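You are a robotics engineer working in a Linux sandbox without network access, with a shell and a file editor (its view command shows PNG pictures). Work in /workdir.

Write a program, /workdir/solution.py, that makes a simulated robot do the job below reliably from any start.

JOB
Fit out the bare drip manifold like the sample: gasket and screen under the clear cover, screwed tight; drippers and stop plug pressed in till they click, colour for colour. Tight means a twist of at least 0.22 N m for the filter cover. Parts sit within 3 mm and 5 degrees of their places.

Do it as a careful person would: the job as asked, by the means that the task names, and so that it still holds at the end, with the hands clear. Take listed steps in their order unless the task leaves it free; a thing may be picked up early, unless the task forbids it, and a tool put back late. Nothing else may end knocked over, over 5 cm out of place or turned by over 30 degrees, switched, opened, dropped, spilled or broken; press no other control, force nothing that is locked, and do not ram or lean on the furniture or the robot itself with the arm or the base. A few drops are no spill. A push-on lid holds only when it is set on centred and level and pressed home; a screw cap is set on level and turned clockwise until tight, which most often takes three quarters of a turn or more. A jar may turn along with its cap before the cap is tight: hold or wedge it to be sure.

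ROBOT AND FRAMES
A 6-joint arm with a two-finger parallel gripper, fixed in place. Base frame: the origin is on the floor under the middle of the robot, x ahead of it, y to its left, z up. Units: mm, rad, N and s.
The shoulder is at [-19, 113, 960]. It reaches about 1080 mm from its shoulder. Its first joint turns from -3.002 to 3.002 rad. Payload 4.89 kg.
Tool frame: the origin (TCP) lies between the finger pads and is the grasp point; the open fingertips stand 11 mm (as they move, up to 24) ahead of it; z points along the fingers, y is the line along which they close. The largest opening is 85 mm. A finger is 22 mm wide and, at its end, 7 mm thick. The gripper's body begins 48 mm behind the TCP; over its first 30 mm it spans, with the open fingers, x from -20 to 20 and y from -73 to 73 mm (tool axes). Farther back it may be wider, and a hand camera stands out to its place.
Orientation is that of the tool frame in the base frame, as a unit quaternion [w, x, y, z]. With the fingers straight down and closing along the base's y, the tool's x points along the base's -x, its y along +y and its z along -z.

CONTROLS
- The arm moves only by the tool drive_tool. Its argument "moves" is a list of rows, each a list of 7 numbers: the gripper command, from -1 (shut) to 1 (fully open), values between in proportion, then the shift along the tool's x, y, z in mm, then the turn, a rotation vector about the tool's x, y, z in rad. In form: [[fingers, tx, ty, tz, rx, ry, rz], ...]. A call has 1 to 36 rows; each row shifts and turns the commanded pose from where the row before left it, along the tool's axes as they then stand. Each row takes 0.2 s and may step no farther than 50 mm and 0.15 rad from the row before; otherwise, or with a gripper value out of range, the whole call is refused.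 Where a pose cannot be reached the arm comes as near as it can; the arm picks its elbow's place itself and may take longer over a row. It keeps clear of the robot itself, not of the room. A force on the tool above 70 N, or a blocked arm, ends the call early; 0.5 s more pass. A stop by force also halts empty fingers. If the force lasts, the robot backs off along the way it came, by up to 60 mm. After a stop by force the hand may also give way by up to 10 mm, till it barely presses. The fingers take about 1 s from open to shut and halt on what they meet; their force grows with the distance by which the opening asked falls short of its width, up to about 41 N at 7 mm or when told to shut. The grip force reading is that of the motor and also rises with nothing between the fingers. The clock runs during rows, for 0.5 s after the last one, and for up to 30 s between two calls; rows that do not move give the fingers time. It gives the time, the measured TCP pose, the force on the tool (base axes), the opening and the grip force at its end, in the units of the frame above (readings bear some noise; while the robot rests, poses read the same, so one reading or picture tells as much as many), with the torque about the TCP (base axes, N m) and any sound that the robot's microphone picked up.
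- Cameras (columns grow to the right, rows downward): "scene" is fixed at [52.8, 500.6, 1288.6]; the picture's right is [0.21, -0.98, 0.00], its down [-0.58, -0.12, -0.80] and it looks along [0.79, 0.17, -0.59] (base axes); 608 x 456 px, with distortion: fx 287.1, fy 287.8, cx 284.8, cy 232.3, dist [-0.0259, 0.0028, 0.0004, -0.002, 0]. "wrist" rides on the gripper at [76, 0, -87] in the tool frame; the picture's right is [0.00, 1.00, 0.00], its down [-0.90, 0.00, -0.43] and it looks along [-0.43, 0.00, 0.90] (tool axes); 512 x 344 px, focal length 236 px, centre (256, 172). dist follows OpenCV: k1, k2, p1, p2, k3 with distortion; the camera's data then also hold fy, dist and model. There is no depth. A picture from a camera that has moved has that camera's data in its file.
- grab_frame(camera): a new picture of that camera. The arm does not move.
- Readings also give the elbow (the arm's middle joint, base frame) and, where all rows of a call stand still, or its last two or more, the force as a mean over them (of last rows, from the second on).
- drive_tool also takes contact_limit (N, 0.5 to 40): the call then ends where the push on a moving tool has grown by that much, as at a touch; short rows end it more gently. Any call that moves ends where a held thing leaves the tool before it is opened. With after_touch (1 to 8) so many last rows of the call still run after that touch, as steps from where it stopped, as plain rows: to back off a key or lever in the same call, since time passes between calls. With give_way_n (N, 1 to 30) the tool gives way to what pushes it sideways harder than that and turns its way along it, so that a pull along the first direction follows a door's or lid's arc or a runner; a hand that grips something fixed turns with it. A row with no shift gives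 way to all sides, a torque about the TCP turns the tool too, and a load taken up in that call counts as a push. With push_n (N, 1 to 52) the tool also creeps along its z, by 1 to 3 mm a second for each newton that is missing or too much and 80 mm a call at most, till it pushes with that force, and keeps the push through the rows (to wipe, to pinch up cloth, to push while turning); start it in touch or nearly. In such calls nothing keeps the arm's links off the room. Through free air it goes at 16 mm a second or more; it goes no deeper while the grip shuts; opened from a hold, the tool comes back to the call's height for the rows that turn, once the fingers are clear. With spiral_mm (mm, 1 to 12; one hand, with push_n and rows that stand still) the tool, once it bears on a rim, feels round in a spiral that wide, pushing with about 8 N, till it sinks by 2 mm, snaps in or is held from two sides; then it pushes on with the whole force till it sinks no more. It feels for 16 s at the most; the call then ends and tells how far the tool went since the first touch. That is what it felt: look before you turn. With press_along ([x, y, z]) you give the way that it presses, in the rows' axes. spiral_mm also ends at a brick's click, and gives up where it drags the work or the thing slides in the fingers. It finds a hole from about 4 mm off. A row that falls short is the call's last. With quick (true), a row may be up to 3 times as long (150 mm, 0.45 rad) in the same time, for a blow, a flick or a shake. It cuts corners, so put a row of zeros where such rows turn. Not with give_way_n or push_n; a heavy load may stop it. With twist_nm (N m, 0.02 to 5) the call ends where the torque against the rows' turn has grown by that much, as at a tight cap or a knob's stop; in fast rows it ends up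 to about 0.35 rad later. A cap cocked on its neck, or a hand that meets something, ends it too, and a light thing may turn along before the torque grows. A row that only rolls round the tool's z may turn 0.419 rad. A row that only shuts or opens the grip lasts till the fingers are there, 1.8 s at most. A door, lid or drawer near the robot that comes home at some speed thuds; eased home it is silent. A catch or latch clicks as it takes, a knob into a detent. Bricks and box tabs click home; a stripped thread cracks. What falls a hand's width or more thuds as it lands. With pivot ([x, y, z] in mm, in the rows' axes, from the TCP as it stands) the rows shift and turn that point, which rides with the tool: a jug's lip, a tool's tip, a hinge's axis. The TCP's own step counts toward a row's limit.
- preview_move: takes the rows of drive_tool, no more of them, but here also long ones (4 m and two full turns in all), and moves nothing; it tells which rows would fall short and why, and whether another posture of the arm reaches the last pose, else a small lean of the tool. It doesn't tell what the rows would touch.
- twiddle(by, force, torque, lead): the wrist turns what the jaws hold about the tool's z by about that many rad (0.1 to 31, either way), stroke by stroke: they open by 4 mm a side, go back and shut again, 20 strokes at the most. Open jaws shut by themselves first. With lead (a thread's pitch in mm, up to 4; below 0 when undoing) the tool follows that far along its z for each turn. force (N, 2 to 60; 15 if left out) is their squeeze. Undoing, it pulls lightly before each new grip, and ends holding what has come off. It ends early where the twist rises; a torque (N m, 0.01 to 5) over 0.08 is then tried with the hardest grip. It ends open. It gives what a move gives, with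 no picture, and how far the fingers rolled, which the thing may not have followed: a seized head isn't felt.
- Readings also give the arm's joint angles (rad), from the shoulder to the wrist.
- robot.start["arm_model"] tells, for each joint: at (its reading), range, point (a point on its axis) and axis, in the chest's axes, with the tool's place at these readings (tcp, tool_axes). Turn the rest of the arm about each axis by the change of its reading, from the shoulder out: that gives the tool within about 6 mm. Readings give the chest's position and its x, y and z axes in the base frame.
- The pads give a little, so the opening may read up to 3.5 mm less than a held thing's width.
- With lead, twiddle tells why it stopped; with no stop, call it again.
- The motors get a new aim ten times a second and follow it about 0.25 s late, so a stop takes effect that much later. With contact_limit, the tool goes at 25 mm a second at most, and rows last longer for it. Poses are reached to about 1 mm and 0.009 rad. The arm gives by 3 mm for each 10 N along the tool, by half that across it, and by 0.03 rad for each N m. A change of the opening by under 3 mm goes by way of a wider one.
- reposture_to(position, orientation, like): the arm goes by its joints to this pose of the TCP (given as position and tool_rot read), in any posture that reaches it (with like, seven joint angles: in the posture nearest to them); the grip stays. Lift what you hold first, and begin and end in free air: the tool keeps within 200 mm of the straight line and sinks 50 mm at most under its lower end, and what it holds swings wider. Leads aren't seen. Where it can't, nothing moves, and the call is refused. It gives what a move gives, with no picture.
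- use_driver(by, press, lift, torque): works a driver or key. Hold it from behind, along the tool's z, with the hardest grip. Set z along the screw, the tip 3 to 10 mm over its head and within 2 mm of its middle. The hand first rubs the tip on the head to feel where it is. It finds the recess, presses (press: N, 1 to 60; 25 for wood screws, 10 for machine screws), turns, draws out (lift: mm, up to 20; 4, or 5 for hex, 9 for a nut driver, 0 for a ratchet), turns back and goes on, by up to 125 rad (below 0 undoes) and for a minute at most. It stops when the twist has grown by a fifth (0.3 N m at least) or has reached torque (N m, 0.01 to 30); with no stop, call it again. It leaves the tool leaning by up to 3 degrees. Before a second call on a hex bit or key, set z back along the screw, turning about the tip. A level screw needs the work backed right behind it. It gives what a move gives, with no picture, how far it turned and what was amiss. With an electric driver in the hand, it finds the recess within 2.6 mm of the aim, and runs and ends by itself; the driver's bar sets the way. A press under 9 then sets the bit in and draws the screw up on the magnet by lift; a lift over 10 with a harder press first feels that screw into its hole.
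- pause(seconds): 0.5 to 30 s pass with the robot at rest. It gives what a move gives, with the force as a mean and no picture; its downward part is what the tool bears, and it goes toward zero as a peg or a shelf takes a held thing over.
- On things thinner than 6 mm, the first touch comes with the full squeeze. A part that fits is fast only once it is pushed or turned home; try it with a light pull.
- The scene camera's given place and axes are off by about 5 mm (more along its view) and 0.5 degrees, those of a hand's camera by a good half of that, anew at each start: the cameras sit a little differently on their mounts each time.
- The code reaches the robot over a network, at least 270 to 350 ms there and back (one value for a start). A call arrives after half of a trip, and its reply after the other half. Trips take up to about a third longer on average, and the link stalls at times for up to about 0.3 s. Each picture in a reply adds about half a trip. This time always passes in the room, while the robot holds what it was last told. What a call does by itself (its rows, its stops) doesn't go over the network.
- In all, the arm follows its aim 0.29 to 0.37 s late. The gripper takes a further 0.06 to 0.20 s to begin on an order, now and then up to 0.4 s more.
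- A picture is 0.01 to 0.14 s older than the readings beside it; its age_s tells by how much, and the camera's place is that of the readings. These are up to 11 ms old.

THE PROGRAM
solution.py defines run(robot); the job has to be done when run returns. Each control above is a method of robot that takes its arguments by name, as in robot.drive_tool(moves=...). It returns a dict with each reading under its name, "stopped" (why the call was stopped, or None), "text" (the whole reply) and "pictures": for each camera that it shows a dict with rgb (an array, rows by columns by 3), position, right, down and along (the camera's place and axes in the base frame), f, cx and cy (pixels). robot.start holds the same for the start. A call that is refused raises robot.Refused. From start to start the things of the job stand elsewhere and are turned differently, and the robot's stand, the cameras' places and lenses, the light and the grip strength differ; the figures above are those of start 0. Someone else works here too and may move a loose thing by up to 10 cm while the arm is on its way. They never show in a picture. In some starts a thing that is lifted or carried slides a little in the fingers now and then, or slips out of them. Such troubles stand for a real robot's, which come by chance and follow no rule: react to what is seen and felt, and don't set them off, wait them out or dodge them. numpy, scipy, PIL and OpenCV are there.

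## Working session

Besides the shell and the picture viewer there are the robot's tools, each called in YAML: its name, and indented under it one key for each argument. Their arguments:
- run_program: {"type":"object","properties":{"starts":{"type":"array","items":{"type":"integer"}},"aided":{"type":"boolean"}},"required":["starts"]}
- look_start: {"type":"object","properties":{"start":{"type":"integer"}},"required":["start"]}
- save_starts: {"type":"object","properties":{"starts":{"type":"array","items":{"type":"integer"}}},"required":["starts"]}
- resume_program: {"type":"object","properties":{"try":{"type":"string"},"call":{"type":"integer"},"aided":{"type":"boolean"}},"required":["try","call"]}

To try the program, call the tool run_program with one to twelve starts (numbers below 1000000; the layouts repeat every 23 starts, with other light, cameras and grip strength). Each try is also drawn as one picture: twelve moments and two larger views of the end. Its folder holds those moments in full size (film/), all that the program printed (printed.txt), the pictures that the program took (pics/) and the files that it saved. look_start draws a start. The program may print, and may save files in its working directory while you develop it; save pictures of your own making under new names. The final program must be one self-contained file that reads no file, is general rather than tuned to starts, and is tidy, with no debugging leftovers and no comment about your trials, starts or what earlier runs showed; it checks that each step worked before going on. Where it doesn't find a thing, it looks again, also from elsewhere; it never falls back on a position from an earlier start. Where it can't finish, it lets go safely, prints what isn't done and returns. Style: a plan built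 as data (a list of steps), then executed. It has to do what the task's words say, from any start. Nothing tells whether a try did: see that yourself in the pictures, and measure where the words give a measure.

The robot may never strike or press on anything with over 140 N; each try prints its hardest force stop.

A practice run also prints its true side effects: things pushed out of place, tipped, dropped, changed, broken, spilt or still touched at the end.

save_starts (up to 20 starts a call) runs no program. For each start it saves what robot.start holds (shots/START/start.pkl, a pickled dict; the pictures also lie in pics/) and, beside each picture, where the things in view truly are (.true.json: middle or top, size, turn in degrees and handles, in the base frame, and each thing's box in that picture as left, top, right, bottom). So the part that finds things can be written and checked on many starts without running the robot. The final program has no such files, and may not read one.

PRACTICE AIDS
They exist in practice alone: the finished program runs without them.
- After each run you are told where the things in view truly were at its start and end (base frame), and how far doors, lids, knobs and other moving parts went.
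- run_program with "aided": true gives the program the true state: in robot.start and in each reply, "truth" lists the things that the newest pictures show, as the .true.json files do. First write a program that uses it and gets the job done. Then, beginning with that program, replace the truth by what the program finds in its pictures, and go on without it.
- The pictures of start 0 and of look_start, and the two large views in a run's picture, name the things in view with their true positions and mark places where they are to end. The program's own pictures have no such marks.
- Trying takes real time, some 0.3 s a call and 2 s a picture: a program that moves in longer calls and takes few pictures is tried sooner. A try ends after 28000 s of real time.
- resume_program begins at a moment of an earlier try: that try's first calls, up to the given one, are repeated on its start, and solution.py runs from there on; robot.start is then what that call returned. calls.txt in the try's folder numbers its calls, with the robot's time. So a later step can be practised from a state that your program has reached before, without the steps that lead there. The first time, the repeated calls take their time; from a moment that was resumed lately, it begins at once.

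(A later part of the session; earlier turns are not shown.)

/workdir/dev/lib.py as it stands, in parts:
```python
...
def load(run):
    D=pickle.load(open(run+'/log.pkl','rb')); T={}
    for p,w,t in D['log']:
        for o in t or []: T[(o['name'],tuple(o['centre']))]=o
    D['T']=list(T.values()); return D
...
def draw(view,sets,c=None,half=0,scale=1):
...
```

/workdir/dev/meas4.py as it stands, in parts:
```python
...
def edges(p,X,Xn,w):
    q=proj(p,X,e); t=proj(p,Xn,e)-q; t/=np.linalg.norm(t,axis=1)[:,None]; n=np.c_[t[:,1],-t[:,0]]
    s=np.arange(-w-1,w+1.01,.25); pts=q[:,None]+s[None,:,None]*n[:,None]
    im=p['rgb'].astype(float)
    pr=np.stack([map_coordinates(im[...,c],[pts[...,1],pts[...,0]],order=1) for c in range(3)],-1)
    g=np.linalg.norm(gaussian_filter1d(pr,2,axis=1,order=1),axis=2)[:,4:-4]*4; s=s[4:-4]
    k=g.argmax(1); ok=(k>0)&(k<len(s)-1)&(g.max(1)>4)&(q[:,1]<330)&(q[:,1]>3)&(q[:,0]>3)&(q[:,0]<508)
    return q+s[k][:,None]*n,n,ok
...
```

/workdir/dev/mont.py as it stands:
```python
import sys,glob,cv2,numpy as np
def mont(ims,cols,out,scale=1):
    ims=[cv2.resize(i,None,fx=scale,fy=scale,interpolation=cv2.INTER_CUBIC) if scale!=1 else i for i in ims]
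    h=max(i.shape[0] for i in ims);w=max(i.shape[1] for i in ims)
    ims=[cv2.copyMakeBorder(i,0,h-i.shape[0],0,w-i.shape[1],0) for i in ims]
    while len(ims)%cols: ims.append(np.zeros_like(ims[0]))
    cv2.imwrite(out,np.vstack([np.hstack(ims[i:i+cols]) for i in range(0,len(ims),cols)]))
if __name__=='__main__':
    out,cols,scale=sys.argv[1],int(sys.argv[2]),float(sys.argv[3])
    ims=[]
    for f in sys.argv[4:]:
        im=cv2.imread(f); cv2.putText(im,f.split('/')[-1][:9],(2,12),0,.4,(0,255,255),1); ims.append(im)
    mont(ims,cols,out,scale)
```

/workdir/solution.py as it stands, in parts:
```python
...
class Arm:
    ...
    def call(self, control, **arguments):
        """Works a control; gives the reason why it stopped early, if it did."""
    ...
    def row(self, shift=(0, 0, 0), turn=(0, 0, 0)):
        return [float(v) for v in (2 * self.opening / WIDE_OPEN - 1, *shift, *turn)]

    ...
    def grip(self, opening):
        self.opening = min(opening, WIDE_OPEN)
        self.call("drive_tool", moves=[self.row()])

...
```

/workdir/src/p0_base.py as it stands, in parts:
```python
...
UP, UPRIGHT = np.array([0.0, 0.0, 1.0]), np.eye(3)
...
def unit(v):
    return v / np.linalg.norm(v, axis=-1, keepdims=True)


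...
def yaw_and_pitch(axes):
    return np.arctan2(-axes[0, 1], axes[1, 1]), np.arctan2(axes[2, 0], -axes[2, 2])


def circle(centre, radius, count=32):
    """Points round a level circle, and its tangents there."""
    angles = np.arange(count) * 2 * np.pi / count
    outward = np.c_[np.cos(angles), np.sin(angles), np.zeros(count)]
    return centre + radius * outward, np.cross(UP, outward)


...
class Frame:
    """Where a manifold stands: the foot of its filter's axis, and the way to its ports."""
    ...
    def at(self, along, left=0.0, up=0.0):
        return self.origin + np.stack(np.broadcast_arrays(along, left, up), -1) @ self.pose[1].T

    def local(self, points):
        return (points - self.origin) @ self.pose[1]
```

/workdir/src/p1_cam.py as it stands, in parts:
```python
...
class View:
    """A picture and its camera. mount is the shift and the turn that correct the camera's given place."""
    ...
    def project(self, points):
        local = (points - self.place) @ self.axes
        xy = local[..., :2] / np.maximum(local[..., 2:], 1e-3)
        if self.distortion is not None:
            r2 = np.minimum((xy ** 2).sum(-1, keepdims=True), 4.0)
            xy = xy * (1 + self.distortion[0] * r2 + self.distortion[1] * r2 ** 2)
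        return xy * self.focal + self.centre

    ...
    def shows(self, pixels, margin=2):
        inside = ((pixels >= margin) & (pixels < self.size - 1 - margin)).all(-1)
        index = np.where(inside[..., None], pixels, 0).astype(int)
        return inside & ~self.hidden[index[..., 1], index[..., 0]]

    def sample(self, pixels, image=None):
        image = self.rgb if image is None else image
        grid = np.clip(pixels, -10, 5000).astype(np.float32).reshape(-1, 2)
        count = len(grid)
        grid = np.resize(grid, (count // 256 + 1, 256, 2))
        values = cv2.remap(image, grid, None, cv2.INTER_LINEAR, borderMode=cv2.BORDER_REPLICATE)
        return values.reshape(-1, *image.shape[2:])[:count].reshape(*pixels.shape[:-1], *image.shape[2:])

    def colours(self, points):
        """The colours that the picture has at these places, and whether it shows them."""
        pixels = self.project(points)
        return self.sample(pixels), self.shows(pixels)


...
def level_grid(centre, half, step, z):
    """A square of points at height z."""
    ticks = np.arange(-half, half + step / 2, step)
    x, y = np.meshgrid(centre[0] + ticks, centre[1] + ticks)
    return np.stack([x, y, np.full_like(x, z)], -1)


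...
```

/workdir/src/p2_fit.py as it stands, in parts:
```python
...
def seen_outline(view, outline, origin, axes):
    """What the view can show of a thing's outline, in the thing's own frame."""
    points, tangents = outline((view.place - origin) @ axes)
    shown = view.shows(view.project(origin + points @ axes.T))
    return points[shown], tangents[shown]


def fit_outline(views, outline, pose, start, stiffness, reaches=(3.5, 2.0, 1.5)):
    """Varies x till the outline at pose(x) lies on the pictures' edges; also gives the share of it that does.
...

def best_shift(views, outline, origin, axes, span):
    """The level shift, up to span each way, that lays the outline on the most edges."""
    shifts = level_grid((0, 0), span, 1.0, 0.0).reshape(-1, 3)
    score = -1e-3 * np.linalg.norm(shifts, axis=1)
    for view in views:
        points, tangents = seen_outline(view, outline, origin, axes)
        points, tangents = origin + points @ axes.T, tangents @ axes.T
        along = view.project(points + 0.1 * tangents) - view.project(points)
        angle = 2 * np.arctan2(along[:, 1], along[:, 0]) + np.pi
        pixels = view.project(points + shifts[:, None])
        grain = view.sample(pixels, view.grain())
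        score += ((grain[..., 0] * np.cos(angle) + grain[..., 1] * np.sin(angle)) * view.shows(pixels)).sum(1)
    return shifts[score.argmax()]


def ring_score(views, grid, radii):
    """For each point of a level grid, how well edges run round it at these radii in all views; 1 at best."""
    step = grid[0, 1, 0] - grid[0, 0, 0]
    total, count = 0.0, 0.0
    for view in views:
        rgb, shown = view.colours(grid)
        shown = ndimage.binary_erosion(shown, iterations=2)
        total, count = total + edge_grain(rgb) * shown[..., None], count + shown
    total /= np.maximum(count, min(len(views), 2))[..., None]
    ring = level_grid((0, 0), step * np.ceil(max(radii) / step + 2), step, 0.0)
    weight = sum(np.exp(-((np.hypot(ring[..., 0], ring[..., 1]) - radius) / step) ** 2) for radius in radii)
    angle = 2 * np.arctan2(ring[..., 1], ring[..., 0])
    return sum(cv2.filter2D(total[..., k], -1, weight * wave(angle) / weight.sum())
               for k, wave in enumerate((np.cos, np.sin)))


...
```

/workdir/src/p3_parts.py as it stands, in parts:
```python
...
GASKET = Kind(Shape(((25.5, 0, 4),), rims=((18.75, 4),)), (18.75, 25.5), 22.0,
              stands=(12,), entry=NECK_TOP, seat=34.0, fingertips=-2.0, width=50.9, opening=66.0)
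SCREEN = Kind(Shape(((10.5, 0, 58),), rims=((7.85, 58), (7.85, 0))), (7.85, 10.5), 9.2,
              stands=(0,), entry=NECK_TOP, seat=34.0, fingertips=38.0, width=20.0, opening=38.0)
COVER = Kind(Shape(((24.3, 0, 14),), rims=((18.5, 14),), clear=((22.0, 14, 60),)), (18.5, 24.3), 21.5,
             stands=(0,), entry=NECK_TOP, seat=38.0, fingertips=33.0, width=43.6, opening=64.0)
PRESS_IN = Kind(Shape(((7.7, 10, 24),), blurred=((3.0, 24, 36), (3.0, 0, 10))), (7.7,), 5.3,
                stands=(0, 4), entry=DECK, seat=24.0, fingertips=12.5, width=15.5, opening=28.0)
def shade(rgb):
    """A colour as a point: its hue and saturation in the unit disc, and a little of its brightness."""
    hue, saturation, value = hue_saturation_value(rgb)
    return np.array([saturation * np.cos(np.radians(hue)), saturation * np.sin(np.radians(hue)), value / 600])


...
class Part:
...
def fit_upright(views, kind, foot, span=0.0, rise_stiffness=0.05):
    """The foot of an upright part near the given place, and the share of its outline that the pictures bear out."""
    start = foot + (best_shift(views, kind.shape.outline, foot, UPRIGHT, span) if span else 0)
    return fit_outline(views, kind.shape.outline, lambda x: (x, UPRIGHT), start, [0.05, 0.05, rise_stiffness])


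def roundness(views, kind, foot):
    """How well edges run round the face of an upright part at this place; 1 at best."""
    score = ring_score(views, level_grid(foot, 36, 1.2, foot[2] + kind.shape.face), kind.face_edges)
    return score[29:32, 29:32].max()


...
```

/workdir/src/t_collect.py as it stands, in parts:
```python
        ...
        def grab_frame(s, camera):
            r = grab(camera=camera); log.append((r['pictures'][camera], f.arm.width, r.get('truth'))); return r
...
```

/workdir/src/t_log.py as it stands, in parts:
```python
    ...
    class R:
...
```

```bash
cd /workdir/dev; cat > slides.py <<'E'
from lib import *
np.set_printoptions(suppress=True,linewidth=200,precision=1)
NM={'gasket':'gasket','screen':'filter screen','cover':'filter cover','stop plug':'stop plug'}
HALF={'gasket':2,'filter screen':29,'filter cover':30,'stop plug':12,'dripper':18}
def held(run):
    L=pickle.load(open(run+'/log.pkl','rb')); hold=None; st=None; n=0; prev=None
    for e in L:
        if e[0]=='leave' and e[1]=='pick': hold=e[2]['hold']; prev=None
        if e[0]=='leave' and e[2]['hold'] is None: hold=None
        if e[0]!='call': continue
        n+=1; r=e[3]
        if 'position' in r: st=r
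        if e[1]=='grab_frame' and hold and r.get('truth'):
            A=Rotation.from_quat(np.roll(st['tool_rot'],-1)).as_matrix(); P=np.array(st['position']); nm=NM.get(hold[0],'dripper')
            exp=P+A@hold[2]+HALF[nm]*UP
            c=[t for t in r['truth'] if t['name']==nm]
            if not c: continue
            t=min(c,key=lambda t:np.linalg.norm(t['centre']-exp))
            yield n,hold,t,t['centre']-exp,A,P,r['pictures'].get('wrist'),st
if __name__=='__main__':
  for run in sorted(sum([glob.glob('../runs/'+a) for a in sys.argv[1:]],[])):
    H=list(held(run))
    if not H: continue
    off=np.median([h[3] for h in H],0); print(run[8:],'offset',off)
    for n,hold,t,d,A,P,_,st in H:
        if np.linalg.norm(d-off)>2 or t['tilt']>2: print('   #%d'%n,hold[0],'d(tool)',(d-off)@A,'tilt',t['tilt'],'pitch %.0f'%np.degrees(hold[1]),st['gripper_width'],st['grip_force'])
E
python slides.py '01[78]_*'; grep -v "^done" ../runs/018_start48/trace.txt | tail -22 | cut -c1-170
```

```text
017_start17 offset [-0.2  1.   0.1]
   #64 gasket d(tool) [ 0.5 -0.3 -1.3] tilt 4 pitch -0 50.1 30.1
   #68 gasket d(tool) [ 0.9 -0.  -0.9] tilt 5 pitch -0 50.1 30.6
   #252 dripper of port 1 d(tool) [2.3 0.  0.3] tilt 0 pitch 0 15.7 33.0
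   #256 dripper of port 1 d(tool) [ 2.2  0.4 -0.3] tilt 0 pitch 0 15.7 32.8
018_start46 offset [-0.1  0.8  0.4]
   #253 dripper of port 1 d(tool) [-2.4  0.  -1. ] tilt 0 pitch 10 15.5 39.7
   #257 dripper of port 1 d(tool) [-2.2 -0.6 -0.5] tilt 0 pitch 10 15.5 40.2
   #275 stop plug d(tool) [ 1.2  0.  -0. ] tilt 3 pitch 5 16.0 39.7
   #279 stop plug d(tool) [ 2.2 -0.7  0.2] tilt 4 pitch 5 16.0 39.3
018_start47 offset [0.3 0.6 0. ]
   #67 gasket d(tool) [ 0.5 -0.5 -0.3] tilt 3 pitch -0 50.0 23.3
   #71 gasket d(tool) [ 1.3 -0.1 -0. ] tilt 3 pitch -0 50.0 23.0
   #235 dripper of port 2 d(tool) [2.4 0.2 0.5] tilt 1 pitch 25 15.8 23.6
018_start48 offset [-0.5 -0.2 -0.1]
   #131 dripper of port 7 d(tool) [-2.2 -0.7 -0.5] tilt 0 pitch -5 15.5 41.2
   #135 dripper of port 7 d(tool) [-1.6 -0.2  1.6] tilt 0 pitch -5 15.5 40.8
   #152 dripper of port 6 d(tool) [-2.2 -0.   0.1] tilt 1 pitch -0 15.4 40.7
   #156 dripper of port 6 d(tool) [-2.2 -0.4  0.2] tilt 1 pitch -0 15.4 41.2
   #219 dripper of port 2 d(tool) [0.5 0.5 0.5] tilt 4 pitch 30 15.5 40.8
   #223 dripper of port 2 d(tool) [ 1.1 -0.2  0.5] tilt 4 pitch 30 15.5 40.6
   #241 dripper of port 1 d(tool) [-0.8  0.6  0.1] tilt 3 pitch -0 15.8 40.6
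018_start49 offset [0.  0.2 0.6]
   #189 dripper of port 5 d(tool) [-0.4 -0.4  0.5] tilt 3 pitch 35 15.6 38.4
   #193 dripper of port 5 d(tool) [ 0.3 -0.   0.8] tilt 3 pitch 35 15.6 37.8
018_start50 offset [ 0.1 -0.1  0.5]
   #138 dripper of port 7 d(tool) [-1.9 -0.1  0.5] tilt 2 pitch -0 15.8 37.6
   #142 dripper of port 7 d(tool) [-2.4  0.6  0.4] tilt 1 pitch -0 15.8 38.2
   #161 dripper of port 6 d(tool) [-1.6  0.2 -1.4] tilt 0 pitch 35 15.7 37.6
   #188 dripper of port 5 d(tool) [-2.3 -0.8 -0.2] tilt 0 pitch 5 15.4 37.7
   #229 dripper of port 2 d(tool) [-2.  -0.1 -0.3] tilt 1 pitch 0 15.6 37.5
018_start51 offset [-0.6 -1.1  0.7]
   #157 dripper of port 7 d(tool) [ 2.   0.1 -0.1] tilt 1 pitch 10 15.8 38.0
   #175 dripper of port 6 d(tool) [ 3.1 -0.6 -0.3] tilt 0 pitch 5 15.6 38.2
   #179 dripper of port 6 d(tool) [ 2.4 -0.4 -0. ] tilt 0 pitch 5 15.6 37.8
   #246 dripper of port 2 d(tool) [-3.4  0.9 -0.8] tilt 2 pitch 10 15.5 37.9
   #250 dripper of port 2 d(tool) [-3.4  0.1 -0.6] tilt 2 pitch 10 15.5 37.4
   #268 dripper of port 1 d(tool) [ 3.1 -0.2  0.2] tilt 1 pitch -0 15.7 37.4
   #272 dripper of port 1 d(tool) [2.6 0.4 0.3] tilt 1 pitch -0 15.7 38.1
018_start52 offset [0.8 0.2 0. ]
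   #79 screen d(tool) [ 2.7  0.1 -1.2] tilt 1 pitch 0 19.2 21.1
   #83 screen d(tool) [ 2.6 -0.4 -1.3] tilt 1 pitch 0 19.2 20.5
   #129 dripper of port 7 d(tool) [-0.7  0.3 -0.4] tilt 3 pitch -0 16.3 20.6
   #174 dripper of port 5 d(tool) [-0.2 -0.5  0.5] tilt 3 pitch 0 16.1 21.1
   #178 dripper of port 5 d(tool) [-0.4  0.5  0.6] tilt 3 pitch 0 16.1 20.6
   #244 dripper of port 1 d(tool) [-2.1  0.2 -0.1] tilt 1 pitch -0 15.6 20.4
018_start53 offset [-0.4  0.1  0.1]
   #60 gasket d(tool) [ 0.3 -0.7  0.4] tilt 3 pitch -0 50.8 35.7
   #64 gasket d(tool) [ 0.5  0.1 -0.2] tilt 3 pitch -0 50.8 36.7
   #198 dripper of port 4 d(tool) [-0.1  0.1 -0.3] tilt 3 pitch 0 15.9 37.5
    take_aim manifold d(tool) [ 1.14 -0.41 -0.  ] dyaw 0.13 share 0.90
    take_aim part d(tool) [ 0.01 -0.14 -0.  ] share 0.60 w 15.8 pitch -0
    take_aim manifold d(tool) [0.06 0.09 0.  ] dyaw -0.05 share 0.82
    #248 drive_tool {'contact_limit': 4} [114.0, 793.5, 811.5] [0.6, 0.9, 1.5] 15.8   stopped in row 6: the force on the tool changed by as much as was asked; th 
    #249 drive_tool {'push_n': 8, 'spiral_mm': 3} [111.7, 791.4, 811.1] [0.43, -0.46, 7.76] 15.8    
setback: fit the dripper of port 1: the dripper of port 1 does not go in
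    take_aim part d(tool) [1.01 1.66 0.  ] share 0.56 w 15.8 pitch 0
    take_aim manifold d(tool) [-0.13  0.04 -0.  ] dyaw 0.06 share 0.91
    take_aim part d(tool) [-0.24 -0.67  0.  ] share 0.36 w 15.8 pitch -0
    take_aim manifold d(tool) [ 0.16 -0.2  -0.  ] dyaw -0.08 share 0.77
    #261 drive_tool {'contact_limit': 4} [112.4, 794.3, 811.6] [0.2, 0.2, 0.6] 15.8   stopped in row 6: the force on the tool changed by as much as was asked; th 
    #262 drive_tool {'push_n': 8, 'spiral_mm': 3} [109.3, 796.5, 811.0] [0.2, -0.58, 7.87] 15.8    
setback: fit the dripper of port 1: the dripper of port 1 does not go in
    take_aim part d(tool) [-0.84 -1.53 -0.01] share 0.51 w 15.8 pitch -0
    take_aim manifold d(tool) [-0.12  0.33  0.  ] dyaw 0.07 share 0.87
    take_aim part d(tool) [ 0.12 -0.23  0.  ] share 0.45 w 15.8 pitch -0
    take_aim manifold d(tool) [ 0.04 -0.16  0.  ] dyaw -0.04 share 0.79
    #272 drive_tool {'contact_limit': 4} [114.4, 793.3, 811.4] [0.0, -0.7, 1.2] 15.8   stopped in row 5: the force on the tool changed by as much as was asked; th 
    #273 drive_tool {'push_n': 8, 'spiral_mm': 3} [113.0, 791.6, 811.2] [0.22, -0.46, 7.82] 15.8    
setback: fit the dripper of port 1: the dripper of port 1 does not go in
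not done: fit the dripper of port 1; fit the stop plug
t 696.7 pics 46 cpu 55
```

```bash
cd /workdir/dev; cat > t14.py <<'E'
from slides import *
run='../runs/018_start48'
L=pickle.load(open(run+'/log.pkl','rb')); mount=[e for e in L if e[0]=='leave'][-1][2]['mount']
ims=[]
for n,hold,t,d,A,P,pic,st in held(run):
    if n>215:
        print(n,hold[0],hold[2],t['centre'],t['tilt'],t['foot_top_z'],d@A,A[2])
        v=View(pic,mount); foot=P+A@hold[2]
        if n>230: ims.append(draw(v,[foot+seen_outline(v,PRESS_IN.shape.outline,foot,UPRIGHT)[0]],foot+15*UP,50,4))
mont(ims,3,'../v/a.png')
for run in sorted(glob.glob('../runs/01[78]_*')):
  L=pickle.load(open(run+'/log.pkl','rb')); inpick=False; rec=[]
  for i,e in enumerate(L):
    if e[0]=='enter' and e[1]=='pick': calls=[]; name=e[2][0]; inpick=True
    if e[0]=='call' and inpick and 'position' in e[3]: calls.append(e)
    if e[0]=='leave' and e[1]=='pick':
        inpick=False; h0=e[2]['hold']; k=[j for j,c in enumerate(calls) if c[2]['moves'][0][0]==-1][0]
        A=Rotation.from_quat(np.roll(calls[k][3]['tool_rot'],-1)).as_matrix(); p=[np.array(c[3]['position']) for c in calls[k-1:k+2]]
        h1=[x for x in L[i:] if x[0]=='leave' and x[1]=='take_aim'][0][2]['hold']
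        if abs(h1[2][0]-h0[2][0])>1.5: print(run[-2:],name,'shift',h1[2]-h0[2],'hold',h0[2],'grip move',(p[1]-p[0])@A,'lift',(p[2]-p[1])@A,'footz',(p[1]+A@h0[2])[2].round(),'F',np.array(calls[k][3]['force'])@A)
E
python t14.py
```

```text
219 dripper of port 2 [-11.2   0.   37.6] [133.0, 815.0, 870.0] 4 [852.0, 889.0] [1.  0.5 0.8] [ 0.5  0.  -0.9]
223 dripper of port 2 [-11.2   0.   37.6] [135.0, 815.0, 803.0] 4 [784.0, 821.0] [ 1.6 -0.3  0.9] [ 0.5  0.  -0.9]
241 dripper of port 1 [ 0.3 -0.  37.7] [116.0, 795.0, 869.0] 3 [851.0, 888.0] [-1.3  0.4  0.2] [-0. -0. -1.]
245 dripper of port 1 [ 0.3 -0.  37.7] [115.0, 793.0, 803.0] 2 [785.0, 821.0] [-1.5  0.1 -0. ] [-0.  0. -1.]
253 dripper of port 1 [ 0.3 -0.  37.7] [114.0, 792.0, 871.0] 2 [852.0, 889.0] [-2.2  0.1 -0.2] [ 0. -0. -1.]
257 dripper of port 1 [ 0.3 -0.  37.7] [112.0, 792.0, 803.0] 1 [784.0, 821.0] [-1.6  0.3 -0.5] [-0.  0. -1.]
266 dripper of port 1 [ 0.3 -0.  37.7] [112.0, 793.0, 870.0] 1 [852.0, 888.0] [-1.5 -0.2  0.1] [-0.  0. -1.]
270 dripper of port 1 [ 0.3 -0.  37.7] [113.0, 791.0, 802.0] 1 [784.0, 820.0] [-2.1  0.1  0.1] [-0. -0. -1.]
17 dripper of port 1 shift [ 3.3 -0.9  0. ] hold [ 0.2 -0.  36.4] grip move [-0.3 -0.2  0.1] lift [ -0.1  -0.2 -16.1] footz 744.0 F [-0.   0.2  0.5]
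46 dripper of port 2 shift [ 1.7 -0.6  0.6] hold [-9.1 -0.  37.7] grip move [ 0.   0.  -0.1] lift [  5.4  -1.1 -15.1] footz 740.0 F [ 0.3 -0.7 -1.2]
46 dripper of port 1 shift [-2.9  0.9 -0.5] hold [-4.4  0.  38.7] grip move [0. 0. 0.] lift [  3.9   0.5 -16.1] footz 743.0 F [ 0.5 -0.4  0.1]
46 stop plug shift [ 2.5 -0.3  0.2] hold [-1.3 -0.  38.3] grip move [-0.4 -0.1  0.8] lift [  1.3  -0.5 -16.8] footz 740.0 F [ 0.   0.6 -0.4]
47 dripper of port 2 shift [ 1.8 -0.7  0.8] hold [-9.6  0.  37.6] grip move [ 0.  -0.  -0.1] lift [  7.5   1.4 -14.5] footz 740.0 F [-0.2  0.3  0.1]
48 gasket shift [ 2.8 -0.4 -0. ] hold [ 0.2 -0.  18.8] grip move [-0.   0.1  0. ] lift [  0.7  -0.  -15. ] footz 752.0 F [-0.5  0.8  0.2]
48 dripper of port 4 shift [2.4 0.  0.2] hold [-2.2 -0.  37.3] grip move [ 0.1 -0.1 -0.1] lift [  0.9   0.5 -15.2] footz 740.0 F [-0.4  0.3 -0.4]
48 dripper of port 2 shift [ 1.8 -1.5  1. ] hold [-11.2   0.   37.6] grip move [-0.1  0.   0.2] lift [  8.5   0.5 -13.9] footz 740.0 F [-0.3 -0.6 -0.3]
48 dripper of port 1 shift [ 5.  -0.1 -0. ] hold [ 0.3 -0.  37.7] grip move [-0.   0.  -0.1] lift [ -0.4   0.  -15.2] footz 740.0 F [-0.5 -0.6 -0.6]
50 screen shift [ 2.3  0.9 -0. ] hold [ 0.2  0.  61.6] grip move [ 0.1 -0.1  0. ] lift [  0.1   0.3 -16. ] footz 740.0 F [ 0.7 -0.7  0.5]
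50 dripper of port 7 shift [-2.6  0.7  0. ] hold [ 0.1 -0.  37.1] grip move [-0.  -0.  -0.1] lift [ -0.1  -0.1 -16.2] footz 740.0 F [-0.7 -0.8  0.6]
50 dripper of port 6 shift [-2.4  0.4 -1.7] hold [-13.2  -0.   38.6] grip move [ 0.  -0.1  0.1] lift [  9.8  -0.1 -12.4] footz 740.0 F [ 0.1  0.  -0.2]
50 dripper of port 5 shift [-3.  -0.2 -0.3] hold [-1.5  0.  36.8] grip move [0. 0. 0.] lift [  1.5   0.8 -16.6] footz 740.0 F [ 0.2 -0.6  0.1]
50 dripper of port 1 shift [-3.1  0.3 -0. ] hold [-0.2 -0.  36.6] grip move [0.  0.1 0.2] lift [ -0.6  -0.3 -15.5] footz 739.0 F [ 0.   0.1 -0.8]
51 dripper of port 7 shift [2.  0.4 0.4] hold [-4.7  0.  37.2] grip move [-0.7  0.9 -0.4] lift [  1.5   0.2 -14.8] footz 743.0 F [-0.4  0.2 -0.3]
51 dripper of port 6 shift [ 2.8 -1.1  0.2] hold [-0.6  0.  37.4] grip move [ 0.  -0.1  0.1] lift [  1.5  -0.  -17.1] footz 739.0 F [-1.2 -0.1 -0.1]
51 dripper of port 2 shift [-3.7  1.6 -0.7] hold [-3.8 -0.  37.5] grip move [-0.1  0.1  0.1] lift [  3.9  -1.  -16. ] footz 740.0 F [ 0.9 -0.7 -0.5]
51 dripper of port 1 shift [ 3.3 -1.3 -0. ] hold [ 1.4 -0.  35.4] grip move [-0.   0.  -0.2] lift [  1.    0.6 -16.7] footz 744.0 F [ 1.1 -0.2 -0.2]
52 dripper of port 4 shift [ 1.7  1.8 -0. ] hold [ 0.9 -0.  36.2] grip move [-0.1 -0.1  0.2] lift [  0.6  -0.7 -15.3] footz 744.0 F [-0.5 -0.5  0.2]
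```

View /workdir/v/a.png

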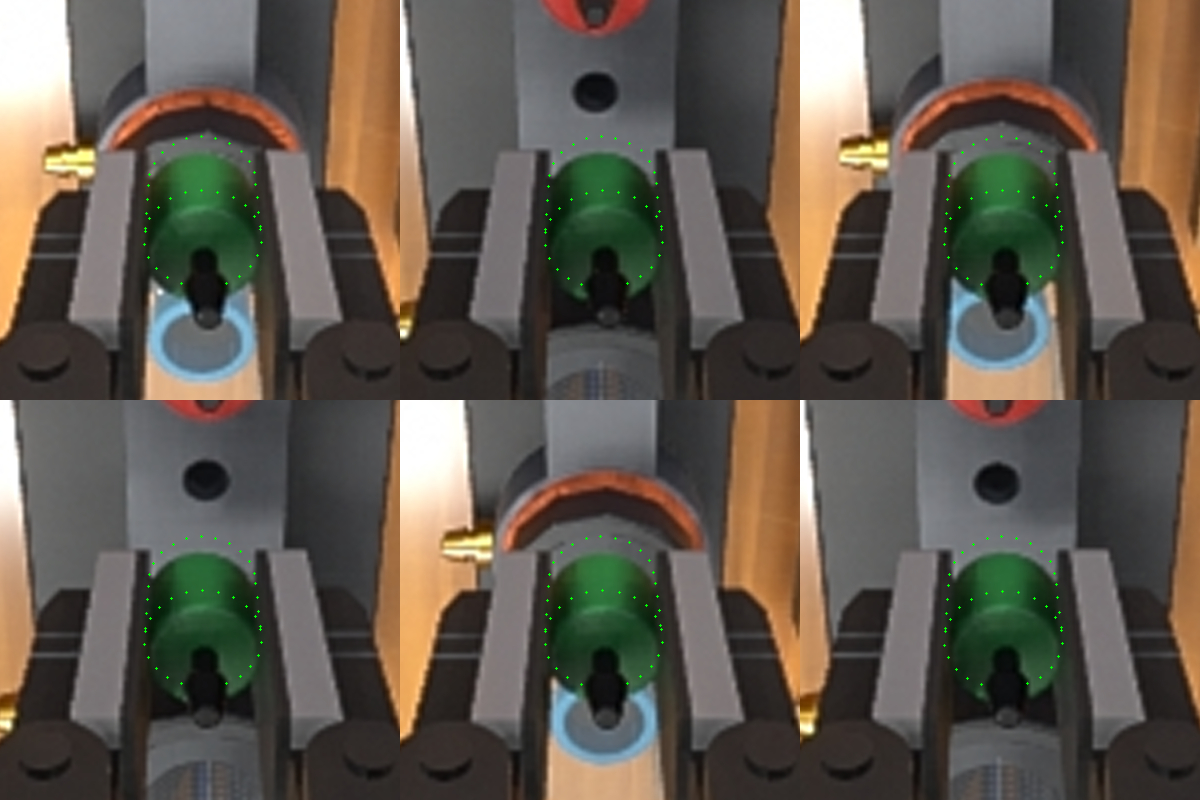

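```bash
cd /workdir/dev; grep -c spiral ../runs/01[78]_*/trace.txt | tr '\n' ' '; cat > mkheld.py <<'E'
from slides import *
out=[]
for run in sorted(sum([glob.glob('../runs/'+a) for a in sys.argv[1:]],[])):
    L=pickle.load(open(run+'/log.pkl','rb')); last=[e for e in L if e[0]=='leave'][-1][2]
    H=list(held(run))
    if not H: continue
    off=np.median([h[3] for h in H],0); sh={p[0]:p[3] for p in last['parts']}
    for n,hold,t,d,A,P,pic,st in H:
        pic=dict(pic,rgb=np.uint8(pic['rgb']))
        out.append(dict(run=run[8:],n=n,name=hold[0],pic=pic,mount=last['mount'],foot=P+A@hold[2],A=A,P=P,err=(d-off),tilt=t['tilt'],shade=sh[hold[0]],w=st['gripper_width']))
pickle.dump(out,open('held.pkl','wb')); print(len(out))
E
python mkheld.py '01[78]_*'; cat > t15.py <<'E'
from lib import *
H=pickle.load(open('held.pkl','rb')); KD={'gasket':GASKET,'screen':SCREEN,'cover':COVER}
ims=[]
for h in [h for h in H if h['name'] in KD and h['run'][-2:] in('48','52')]+[h for h in H if h['name'] not in KD][3::7]:
    v=View(h['pic'],h['mount']); k=KD.get(h['name'],PRESS_IN); foot=h['foot']+h['err']*[1,1,0]
    im=draw(v,[foot+seen_outline(v,k.shape.outline,foot,UPRIGHT)[0]],foot+k.shape.face*.6*UP,*((32,4) if k is PRESS_IN else (64,2)))
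    cv2.putText(im,'%s %d'%(h['run'][-2:],h['n']),(2,14),0,.5,(0,255,255),1); ims.append(im)
mont(ims[:28],7,'../v/a.png')
E
python t15.py
```

```text
../runs/017_start17/trace.txt:0 ../runs/018_start46/trace.txt:3 ../runs/018_start47/trace.txt:0 ../runs/018_start48/trace.txt:6 ../runs/018_start49/trace.txt:0 ../runs/018_start50/trace.txt:0 ../runs/018_start51/trace.txt:1 ../runs/018_start52/trace.txt:0 ../runs/018_start53/trace.txt:0 182
```

View /workdir/v/a.png

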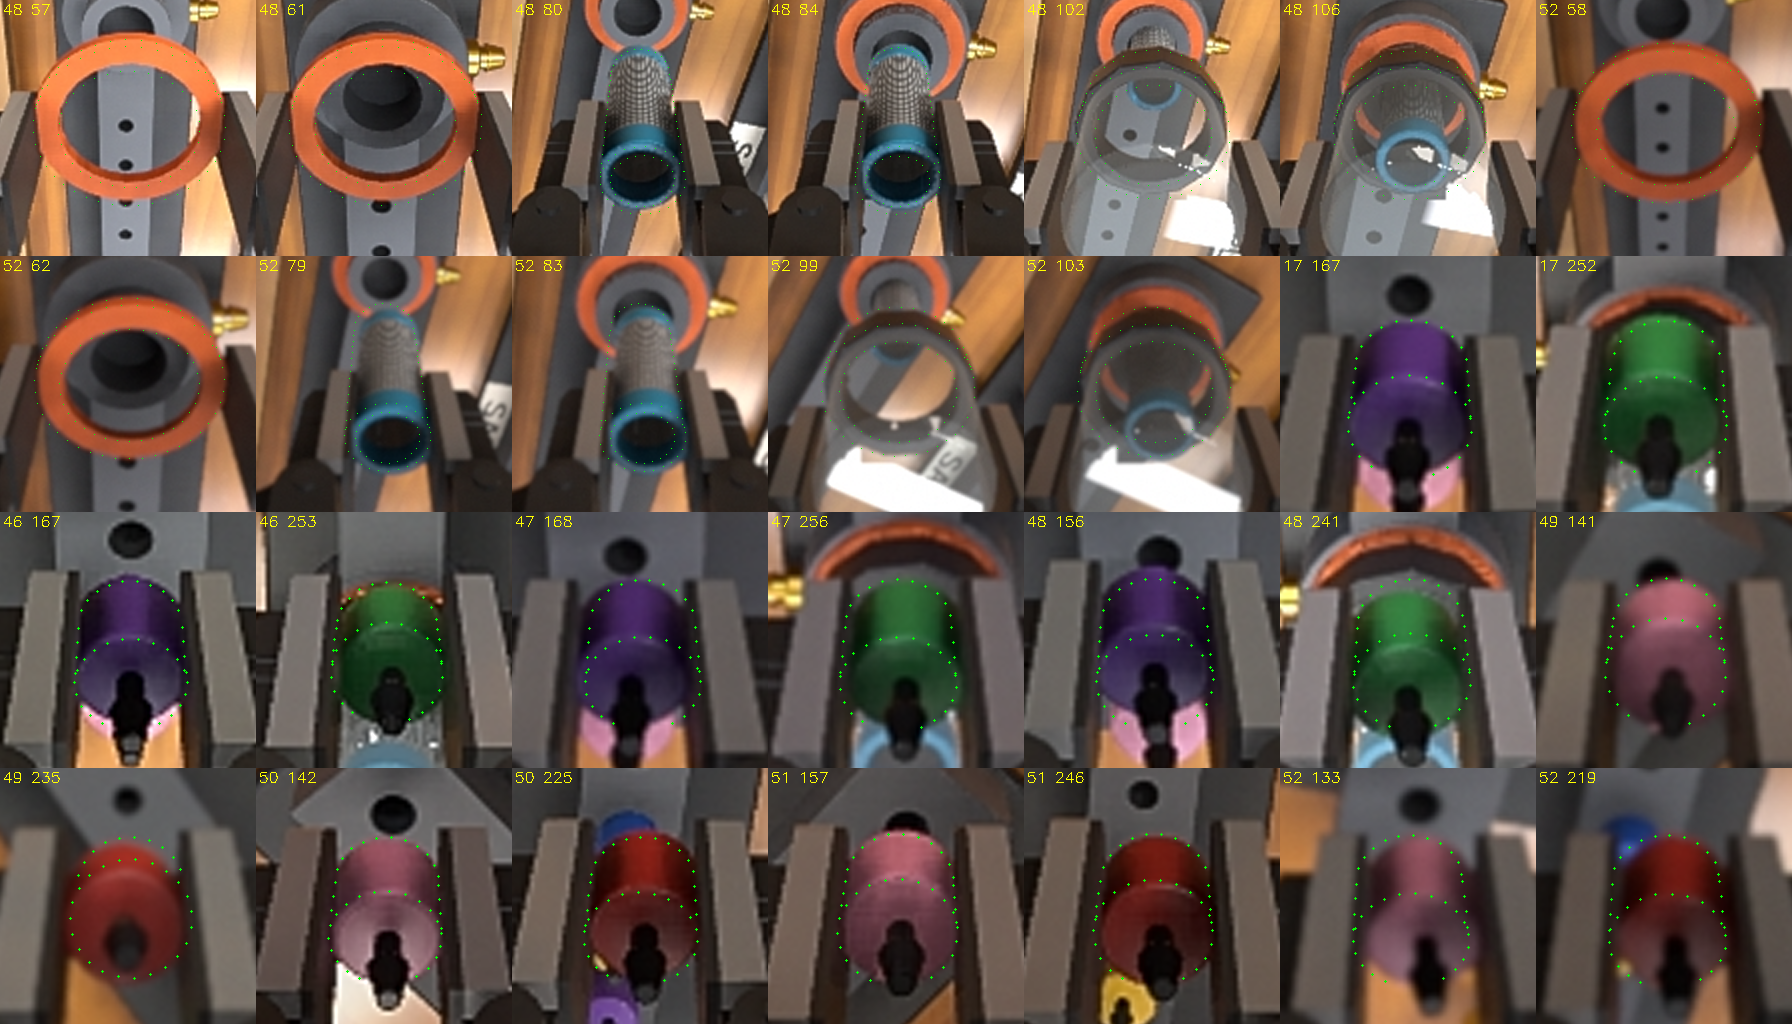

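```bash
cd /workdir; python - <<'E'
s=open('src/p2_fit.py').read()
old=s[s.index('def best_shift('):s.index('def ring_score(')]
new='''def edge_agreement(views, outline, origin, axes, shifts):
    """For each shift, how well the pictures' edges run along the outline; 1 at best."""
    score, count = np.zeros(len(shifts)), 0
    for view in views:
        points, tangents = seen_outline(view, outline, origin, axes)
        points, tangents = origin + points @ axes.T, tangents @ axes.T
        along = view.project(points + 0.1 * tangents) - view.project(points)
        angle = 2 * np.arctan2(along[:, 1], along[:, 0]) + np.pi
        pixels = view.project(points + shifts[:, None])
        grain = view.sample(pixels, view.grain())
        score += ((grain[..., 0] * np.cos(angle) + grain[..., 1] * np.sin(angle)) * view.shows(pixels)).sum(1)
        count += len(points)
    return score / max(count, 20)


def best_shift(views, outline, origin, axes, span):
    """The level shift, up to span each way, that lays the outline on the most edges."""
    shifts = level_grid((0, 0), span, 1.0, 0.0).reshape(-1, 3)
    return shifts[np.argmax(edge_agreement(views, outline, origin, axes, shifts) - 1e-4 * np.linalg.norm(shifts, axis=1))]


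'''
s=s.replace(old,new); open('src/p2_fit.py','w').write(s)
s=open('src/p3_parts.py').read()
s=s.replace('''    return np.array([saturation * np.cos(np.radians(hue)), saturation * np.sin(np.radians(hue)), value / 600])''','''    return np.stack([saturation * np.cos(np.radians(hue)), saturation * np.sin(np.radians(hue)), value / 600], -1)''')
s=s.replace('''def roundness(''','''def colour_agreement(view, part, foot, axes, shifts):
    """For each shift, how much of the part's face, and of a short part's side, shows the part's colour; 1 at best."""
    shape, eye = part.kind.shape, (view.place - foot) @ axes
    radius, bottom, top = shape.drums[0]
    points = [circle(top * UP, max(radius - 1.2, part.kind.face_middle), 16)[0]] if eye[2] > top else []
    for z in (bottom + 1, top - 1) if top - bottom < 20 else (top - 1,):
        side = circle(z * UP, radius, 32)[0]
        points.append(side[side[:, :2] @ unit(eye[:2]) > 0.55 * radius])
    rgb, shown = view.colours(foot + np.vstack(points) @ axes.T + shifts[:, None])
    return (np.exp(-((shade(rgb) - part.shade) ** 2).sum(-1) / 0.3 ** 2) * shown).mean(1)


def fit_near(view, part, foot, shifts):
    """The foot of an upright part that lies off the given place by about one of the shifts, and the share borne out."""
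    outline = part.kind.shape.outline
    score = edge_agreement([view], outline, foot, UPRIGHT, shifts) - 0.005 * np.linalg.norm(shifts, axis=1)
    score += (part.kind is not COVER) * colour_agreement(view, part, foot, UPRIGHT, shifts)
    return fit_outline([view], outline, lambda x: (x, UPRIGHT), foot + shifts[score.argmax()], [0.3, 0.3, 20], (2.0, 1.5))


def roundness(''')
open('src/p3_parts.py','w').write(s)
E
cd dev; cat > t16.py <<'E'
from lib import *
np.set_printoptions(suppress=True,linewidth=200,precision=2)
H=pickle.load(open('held.pkl','rb')); KD={'gasket':GASKET,'screen':SCREEN,'cover':COVER}; R={}; ims=[]
for h in H:
    v=View(h['pic'],h['mount']); k=KD.get(h['name'],PRESS_IN); p=Part(h['name'],k,0,h['shade'])
    yaw=yaw_and_pitch(h['A'])[0]; B=Frame(np.zeros(3),yaw)
    sh=B.at(*np.meshgrid(np.arange(-7,7.1,.5),np.arange(-1.5,1.6,.5))).reshape(-1,3)
    a,s=fit_near(v,p,h['foot'],sh); b,s2=fit_upright([v],k,h['foot'],3,20)
    e=B.local(a-h['foot']-h['err'])[:2]; e2=B.local(b-h['foot']-h['err'])[:2]
    R.setdefault(h['name'] if h['name'] in KD else 'p',[]).append(np.r_[e,s,e2,colour_agreement(v,p,a,UPRIGHT,np.zeros((1,3)))])
    if abs(e).max()>1.7 or s<.5:
        print(h['run'],h['n'],h['name'],e,'%.2f'%s,'tilt',h['tilt'])
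        im=draw(v,[a+seen_outline(v,k.shape.outline,a,UPRIGHT)[0]],a+k.shape.face*.6*UP,*((32,4) if k is PRESS_IN else (64,2))); cv2.putText(im,'%s %d'%(h['run'][-2:],h['n']),(2,14),0,.5,(0,255,255),1); ims.append(im)
for k,v in R.items(): print(k,len(v),'mean',np.mean(v,0),'sd',np.std(v,0),'min',np.min(v,0))
mont(ims[:21],7,'../v/a.png')
E
python t16.py
```

```text
018_start47 189 dripper of port 5 [ 0.24 -1.71] 0.79 tilt 0
018_start48 57 gasket [-2.01  0.11] 0.89 tilt 0
018_start48 61 gasket [-1.97 -0.24] 0.88 tilt 0
018_start48 106 cover [-2.23  0.17] 0.62 tilt 0
018_start48 135 dripper of port 7 [-3.04  0.06] 0.79 tilt 0
018_start48 152 dripper of port 6 [-1.82  0.07] 0.71 tilt 1
018_start48 156 dripper of port 6 [-2.25  0.54] 0.76 tilt 1
018_start48 179 dripper of port 5 [1.9  0.42] 0.91 tilt 0
018_start48 197 dripper of port 4 [-2.25 -0.07] 0.68 tilt 1
018_start48 201 dripper of port 4 [-2.33  0.56] 0.84 tilt 0
018_start48 241 dripper of port 1 [ 1.8  -0.81] 0.88 tilt 3
018_start48 266 dripper of port 1 [ 1.73 -0.05] 0.78 tilt 1
018_start49 189 dripper of port 5 [-0.75  1.72] 0.78 tilt 3
018_start50 80 screen [-2.22  0.85] 0.74 tilt 1
018_start50 103 cover [-0.26  1.9 ] 0.73 tilt 0
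018_start50 208 dripper of port 4 [-1.78 -0.13] 0.89 tilt 0
018_start50 229 dripper of port 2 [-2.06  0.42] 0.90 tilt 1
018_start50 249 dripper of port 1 [1.91 0.26] 0.82 tilt 0
018_start50 253 dripper of port 1 [ 1.88 -0.33] 0.87 tilt 0
018_start50 275 stop plug [-1.85  0.21] 0.76 tilt 0
018_start52 83 screen [0.9  1.76] 0.67 tilt 1
018_start52 197 dripper of port 4 [0.   1.89] 0.59 tilt 0
018_start52 201 dripper of port 4 [-0.25  1.98] 0.67 tilt 0
gasket 18 mean [-0.1  -0.21  0.83 -0.1  -0.21  0.83] sd [0.87 0.81 0.1  0.87 0.8  0.04] min [-2.01 -1.35  0.6  -2.01 -1.34  0.77]
screen 18 mean [-0.33  0.01  0.72 -0.36  0.09  0.59] sd [0.99 0.96 0.06 1.02 0.97 0.03] min [-2.22 -1.6   0.63 -2.23 -1.6   0.54]
cover 18 mean [-0.26 -0.16  0.66 -0.18 -0.17  0.37] sd [0.84 1.   0.06 0.83 1.02 0.06] min [-2.23 -1.62  0.55 -2.27 -1.69  0.29]
p 128 mean [-0.14 -0.16  0.77 -0.32 -0.15  0.52] sd [0.93 0.88 0.1  1.14 0.91 0.09] min [-3.04 -1.71  0.51 -6.2  -2.05  0.29]
```

View /workdir/v/a.png

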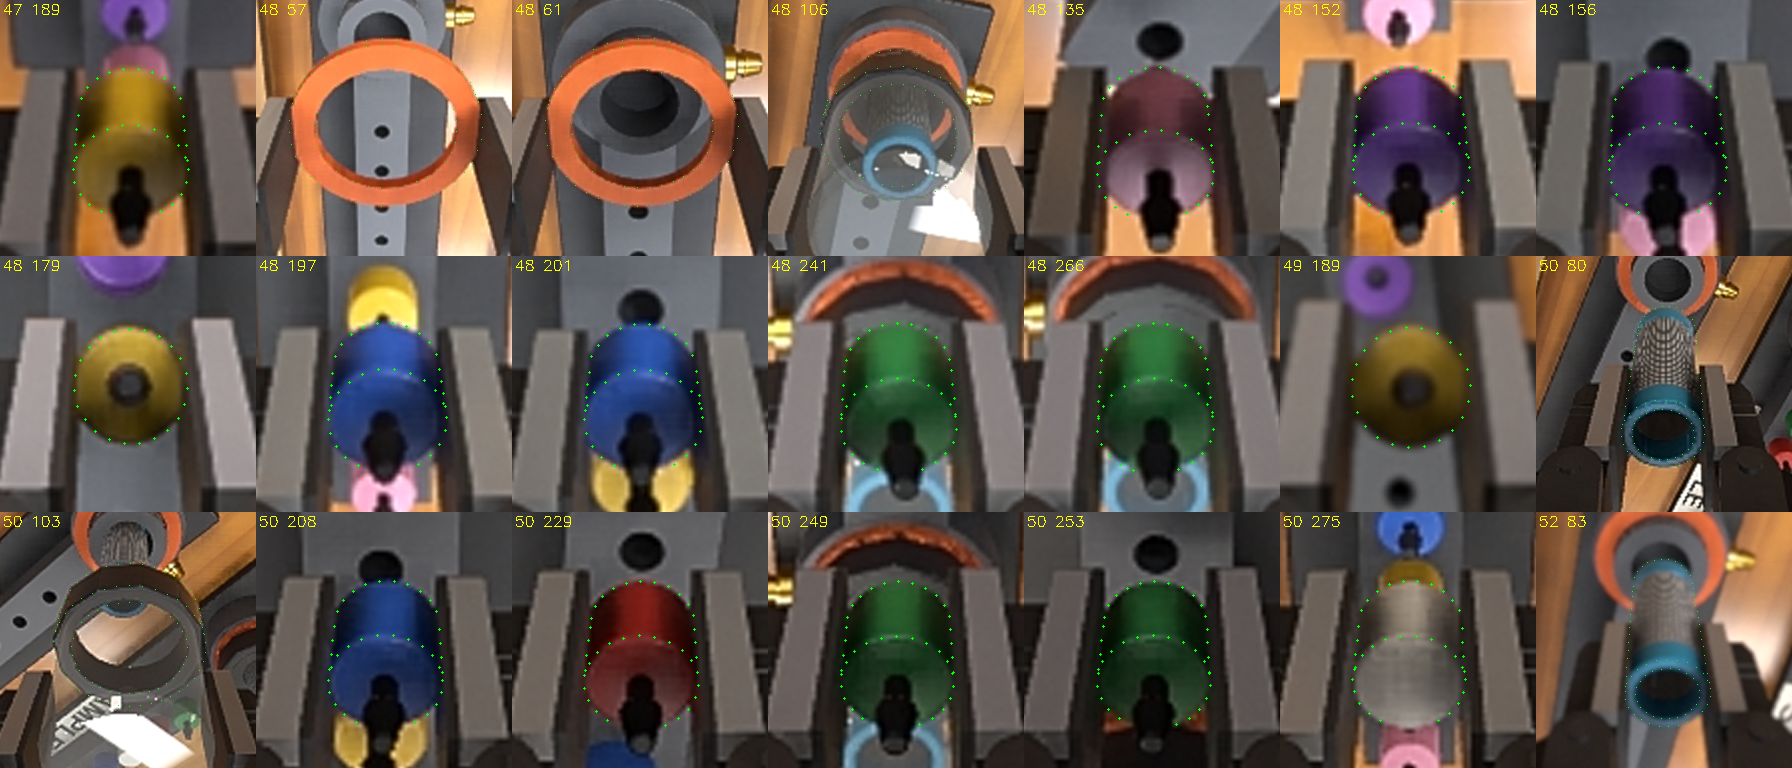

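```bash
cd /workdir; grep -h twiddle runs/018_*/trace.txt | awk '{print $1,$13,$18,$19,$20,$21}' | paste - - - | cut -c1-200; cat src/p[0-4]_*.py > solution.py; cat >> solution.py <<'E'


def run(robot):
    arm = Arm(robot)
    arm.grip(0)
    def show(tag):
        print(tag, 'q6 %.3f' % arm.state['joint angles'][6], arm.state['moment'], arm.state.get('heard', ''), arm.state['stopped'] or '', flush=True)
    def truth():
        print([(t['name'][:8], t['centre'], t['yaw']) for t in robot.grab_frame(camera='scene')['truth'] if t['name'] in ('filter cover', 'bare drip manifold')])
    show('grip'); truth()
    for i in range(24):
        arm.call('drive_tool', moves=[arm.row(turn=(0, 0, 0.02))] + [arm.row()] * 2); show('turn')
        if i % 4 == 3: truth()
        if abs(arm.state['moment'][2]) > 0.9: break
    truth()
E
```

```text
#122 836.0] 18.326   	#123 836.9] 0.506 the twist at	#126 835.1] 15.359   
#127 834.9] 3.491 the twist at	#128 834.8] 0.0 the twist at	#115 833.4] 18.326   
#116 833.4] 0.489 the twist at	#122 834.6] 18.326   	#123 834.9] 0.506 the twist at
#120 834.6] 18.326   	#121 834.8] 0.489 the twist at	#136 834.8] 18.326   
#137 835.1] 0.489 the twist at	#113 835.2] 18.326   	#114 835.7] 0.559 the twist at
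#116 836.6] 15.184   	#117 837.2] 3.543 the twist at	#118 837.4] 0.0 the twist at
```

resume_program:
  try: "runs/017_start17"
  call: 126
  aided: true

```text
start 17: the program ran to its end; ended at 380 s after 33 calls; force stops 0; side effects: drip bowl is still touched; picture: runs/019_start17/film.png
truly, at the start (base frame, mm): bare drip manifold middle [386.0, -585.0, 764.0], turned -86.0 degrees; gasket middle [303.0, -379.0, 754.0], turned -174.0 degrees; filter screen middle [389.0, -428.0, 769.0], turned -121.0 degrees; filter cover middle [561.0, -346.0, 770.0], turned -154.0 degrees; dripper middle [303.0, -580.0, 762.0], turned 180.0 degrees; dripper middle [283.0, -763.0, 758.0], turned 42.0 degrees; stop plug middle [328.0, -823.0, 752.0], turned 16.0 degrees; dripper middle [303.0, -472.0, 762.0], turned 180.0 degrees; dripper middle [261.0, -518.0, 758.0], turned 88.0 degrees; dripper middle [303.0, -616.0, 762.0], turned 180.0 degrees; dripper middle [303.0, -508.0, 762.0], turned 180.0 degrees; dripper holder middle [303.0, -580.0, 747.0], turned -90.0 degrees; sample drip manifold middle [495.0, -580.0, 789.0], turned -90.0 degrees; gasket rest middle [303.0, -379.0, 746.0], turned -84.0 degrees; mouldy soil block middle [570.0, -440.0, 761.0], turned -160.0 degrees
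truly, at the end (base frame, mm): bare drip manifold middle [385.0, -584.0, 765.0], turned -87.0 degrees; gasket middle [378.0, -494.0, 776.0], turned -163.0 degrees; filter screen middle [378.0, -494.0, 803.0], turned -122.0 degrees; filter cover middle [377.0, -494.0, 808.0], turned -170.0 degrees; dripper middle [303.0, -580.0, 762.0], turned 180.0 degrees; dripper middle [283.0, -763.0, 758.0], turned 42.0 degrees; dripper middle [303.0, -472.0, 762.0], turned 180.0 degrees; dripper middle [261.0, -518.0, 758.0], turned 88.0 degrees; dripper middle [303.0, -616.0, 762.0], turned 180.0 degrees; dripper middle [303.0, -508.0, 762.0], turned 180.0 degrees; dripper holder middle [303.0, -580.0, 747.0], turned -90.0 degrees; sample drip manifold middle [495.0, -580.0, 789.0], turned -90.0 degrees; gasket rest middle [304.0, -379.0, 746.0], turned -85.0 degrees; mouldy soil block middle [570.0, -440.0, 761.0], turned -160.0 degrees; vermiculite cup middle [700.0, -530.0, 783.0], turned 180.0 degrees; plastic plant pot middle [710.0, -390.0, 785.0], turned 180.0 degrees
grip q6 -0.740 [0.77, -0.19, 0.0]  
[('bare dri', [385.0, -584.0, 764.0], -86.0), ('filter c', [376.0, -495.0, 808.0], -165.0)]
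turn q6 -0.733 [-0.68, 0.25, 0.26]  
turn q6 -0.714 [-0.56, 0.12, 0.27]  
turn q6 -0.696 [0.49, -0.21, 0.46]  
turn q6 -0.684 [0.15, -0.06, 0.81]  
[('bare dri', [385.0, -584.0, 764.0], -86.0), ('filter c', [377.0, -494.0, 808.0], -166.0)]
turn q6 -0.667 [-0.22, 0.08, 0.85]  
turn q6 -0.646 [0.03, -0.22, 0.69]  
turn q6 -0.621 [-0.27, 0.15, 0.8]  
turn q6 -0.607 [0.01, -0.06, 0.81]  
[('bare dri', [385.0, -584.0, 764.0], -87.0), ('filter c', [377.0, -494.0, 808.0], -168.0)]
turn q6 -0.586 [0.07, 0.01, 0.75]  
turn q6 -0.562 [0.22, -0.24, 0.7]  
turn q6 -0.543 [0.33, -0.29, 0.55]  
turn q6 -0.525 [0.12, -0.19, 0.72]  
[('bare dri', [385.0, -584.0, 764.0], -87.0), ('filter c', [377.0, -494.0, 808.0], -168.0)]
turn q6 -0.497 [0.25, -0.29, 0.53]  
turn q6 -0.482 [0.0, 0.0, 0.72]  
turn q6 -0.457 [-0.12, 0.07, 0.68]  
turn q6 -0.438 [-0.28, 0.31, 0.62]  
[('bare dri', [385.0, -584.0, 764.0], -87.0), ('filter c', [377.0, -494.0, 808.0], -169.0)]
turn q6 -0.417 [0.0, 0.05, 0.58]  
turn q6 -0.398 [0.01, 0.06, 0.51]  
turn q6 -0.379 [-0.12, 0.03, 0.59]  
turn q6 -0.360 [-0.01, 0.08, 0.53]  
[('bare dri', [385.0, -584.0, 765.0], -87.0), ('filter c', [377.0, -494.0, 808.0], -169.0)]
turn q6 -0.335 [-0.28, 0.3, 0.42]  
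turn q6 -0.311 [0.09, 0.06, 0.53]  
turn q6 -0.298 [0.03, 0.11, 0.53]  
turn q6 -0.274 [0.31, -0.24, 0.31]  
[('bare dri', [385.0, -584.0, 765.0], -87.0), ('filter c', [377.0, -494.0, 808.0], -170.0)]
[('bare dri', [385.0, -584.0, 765.0], -87.0), ('filter c', [377.0, -494.0, 808.0], -170.0)]
```

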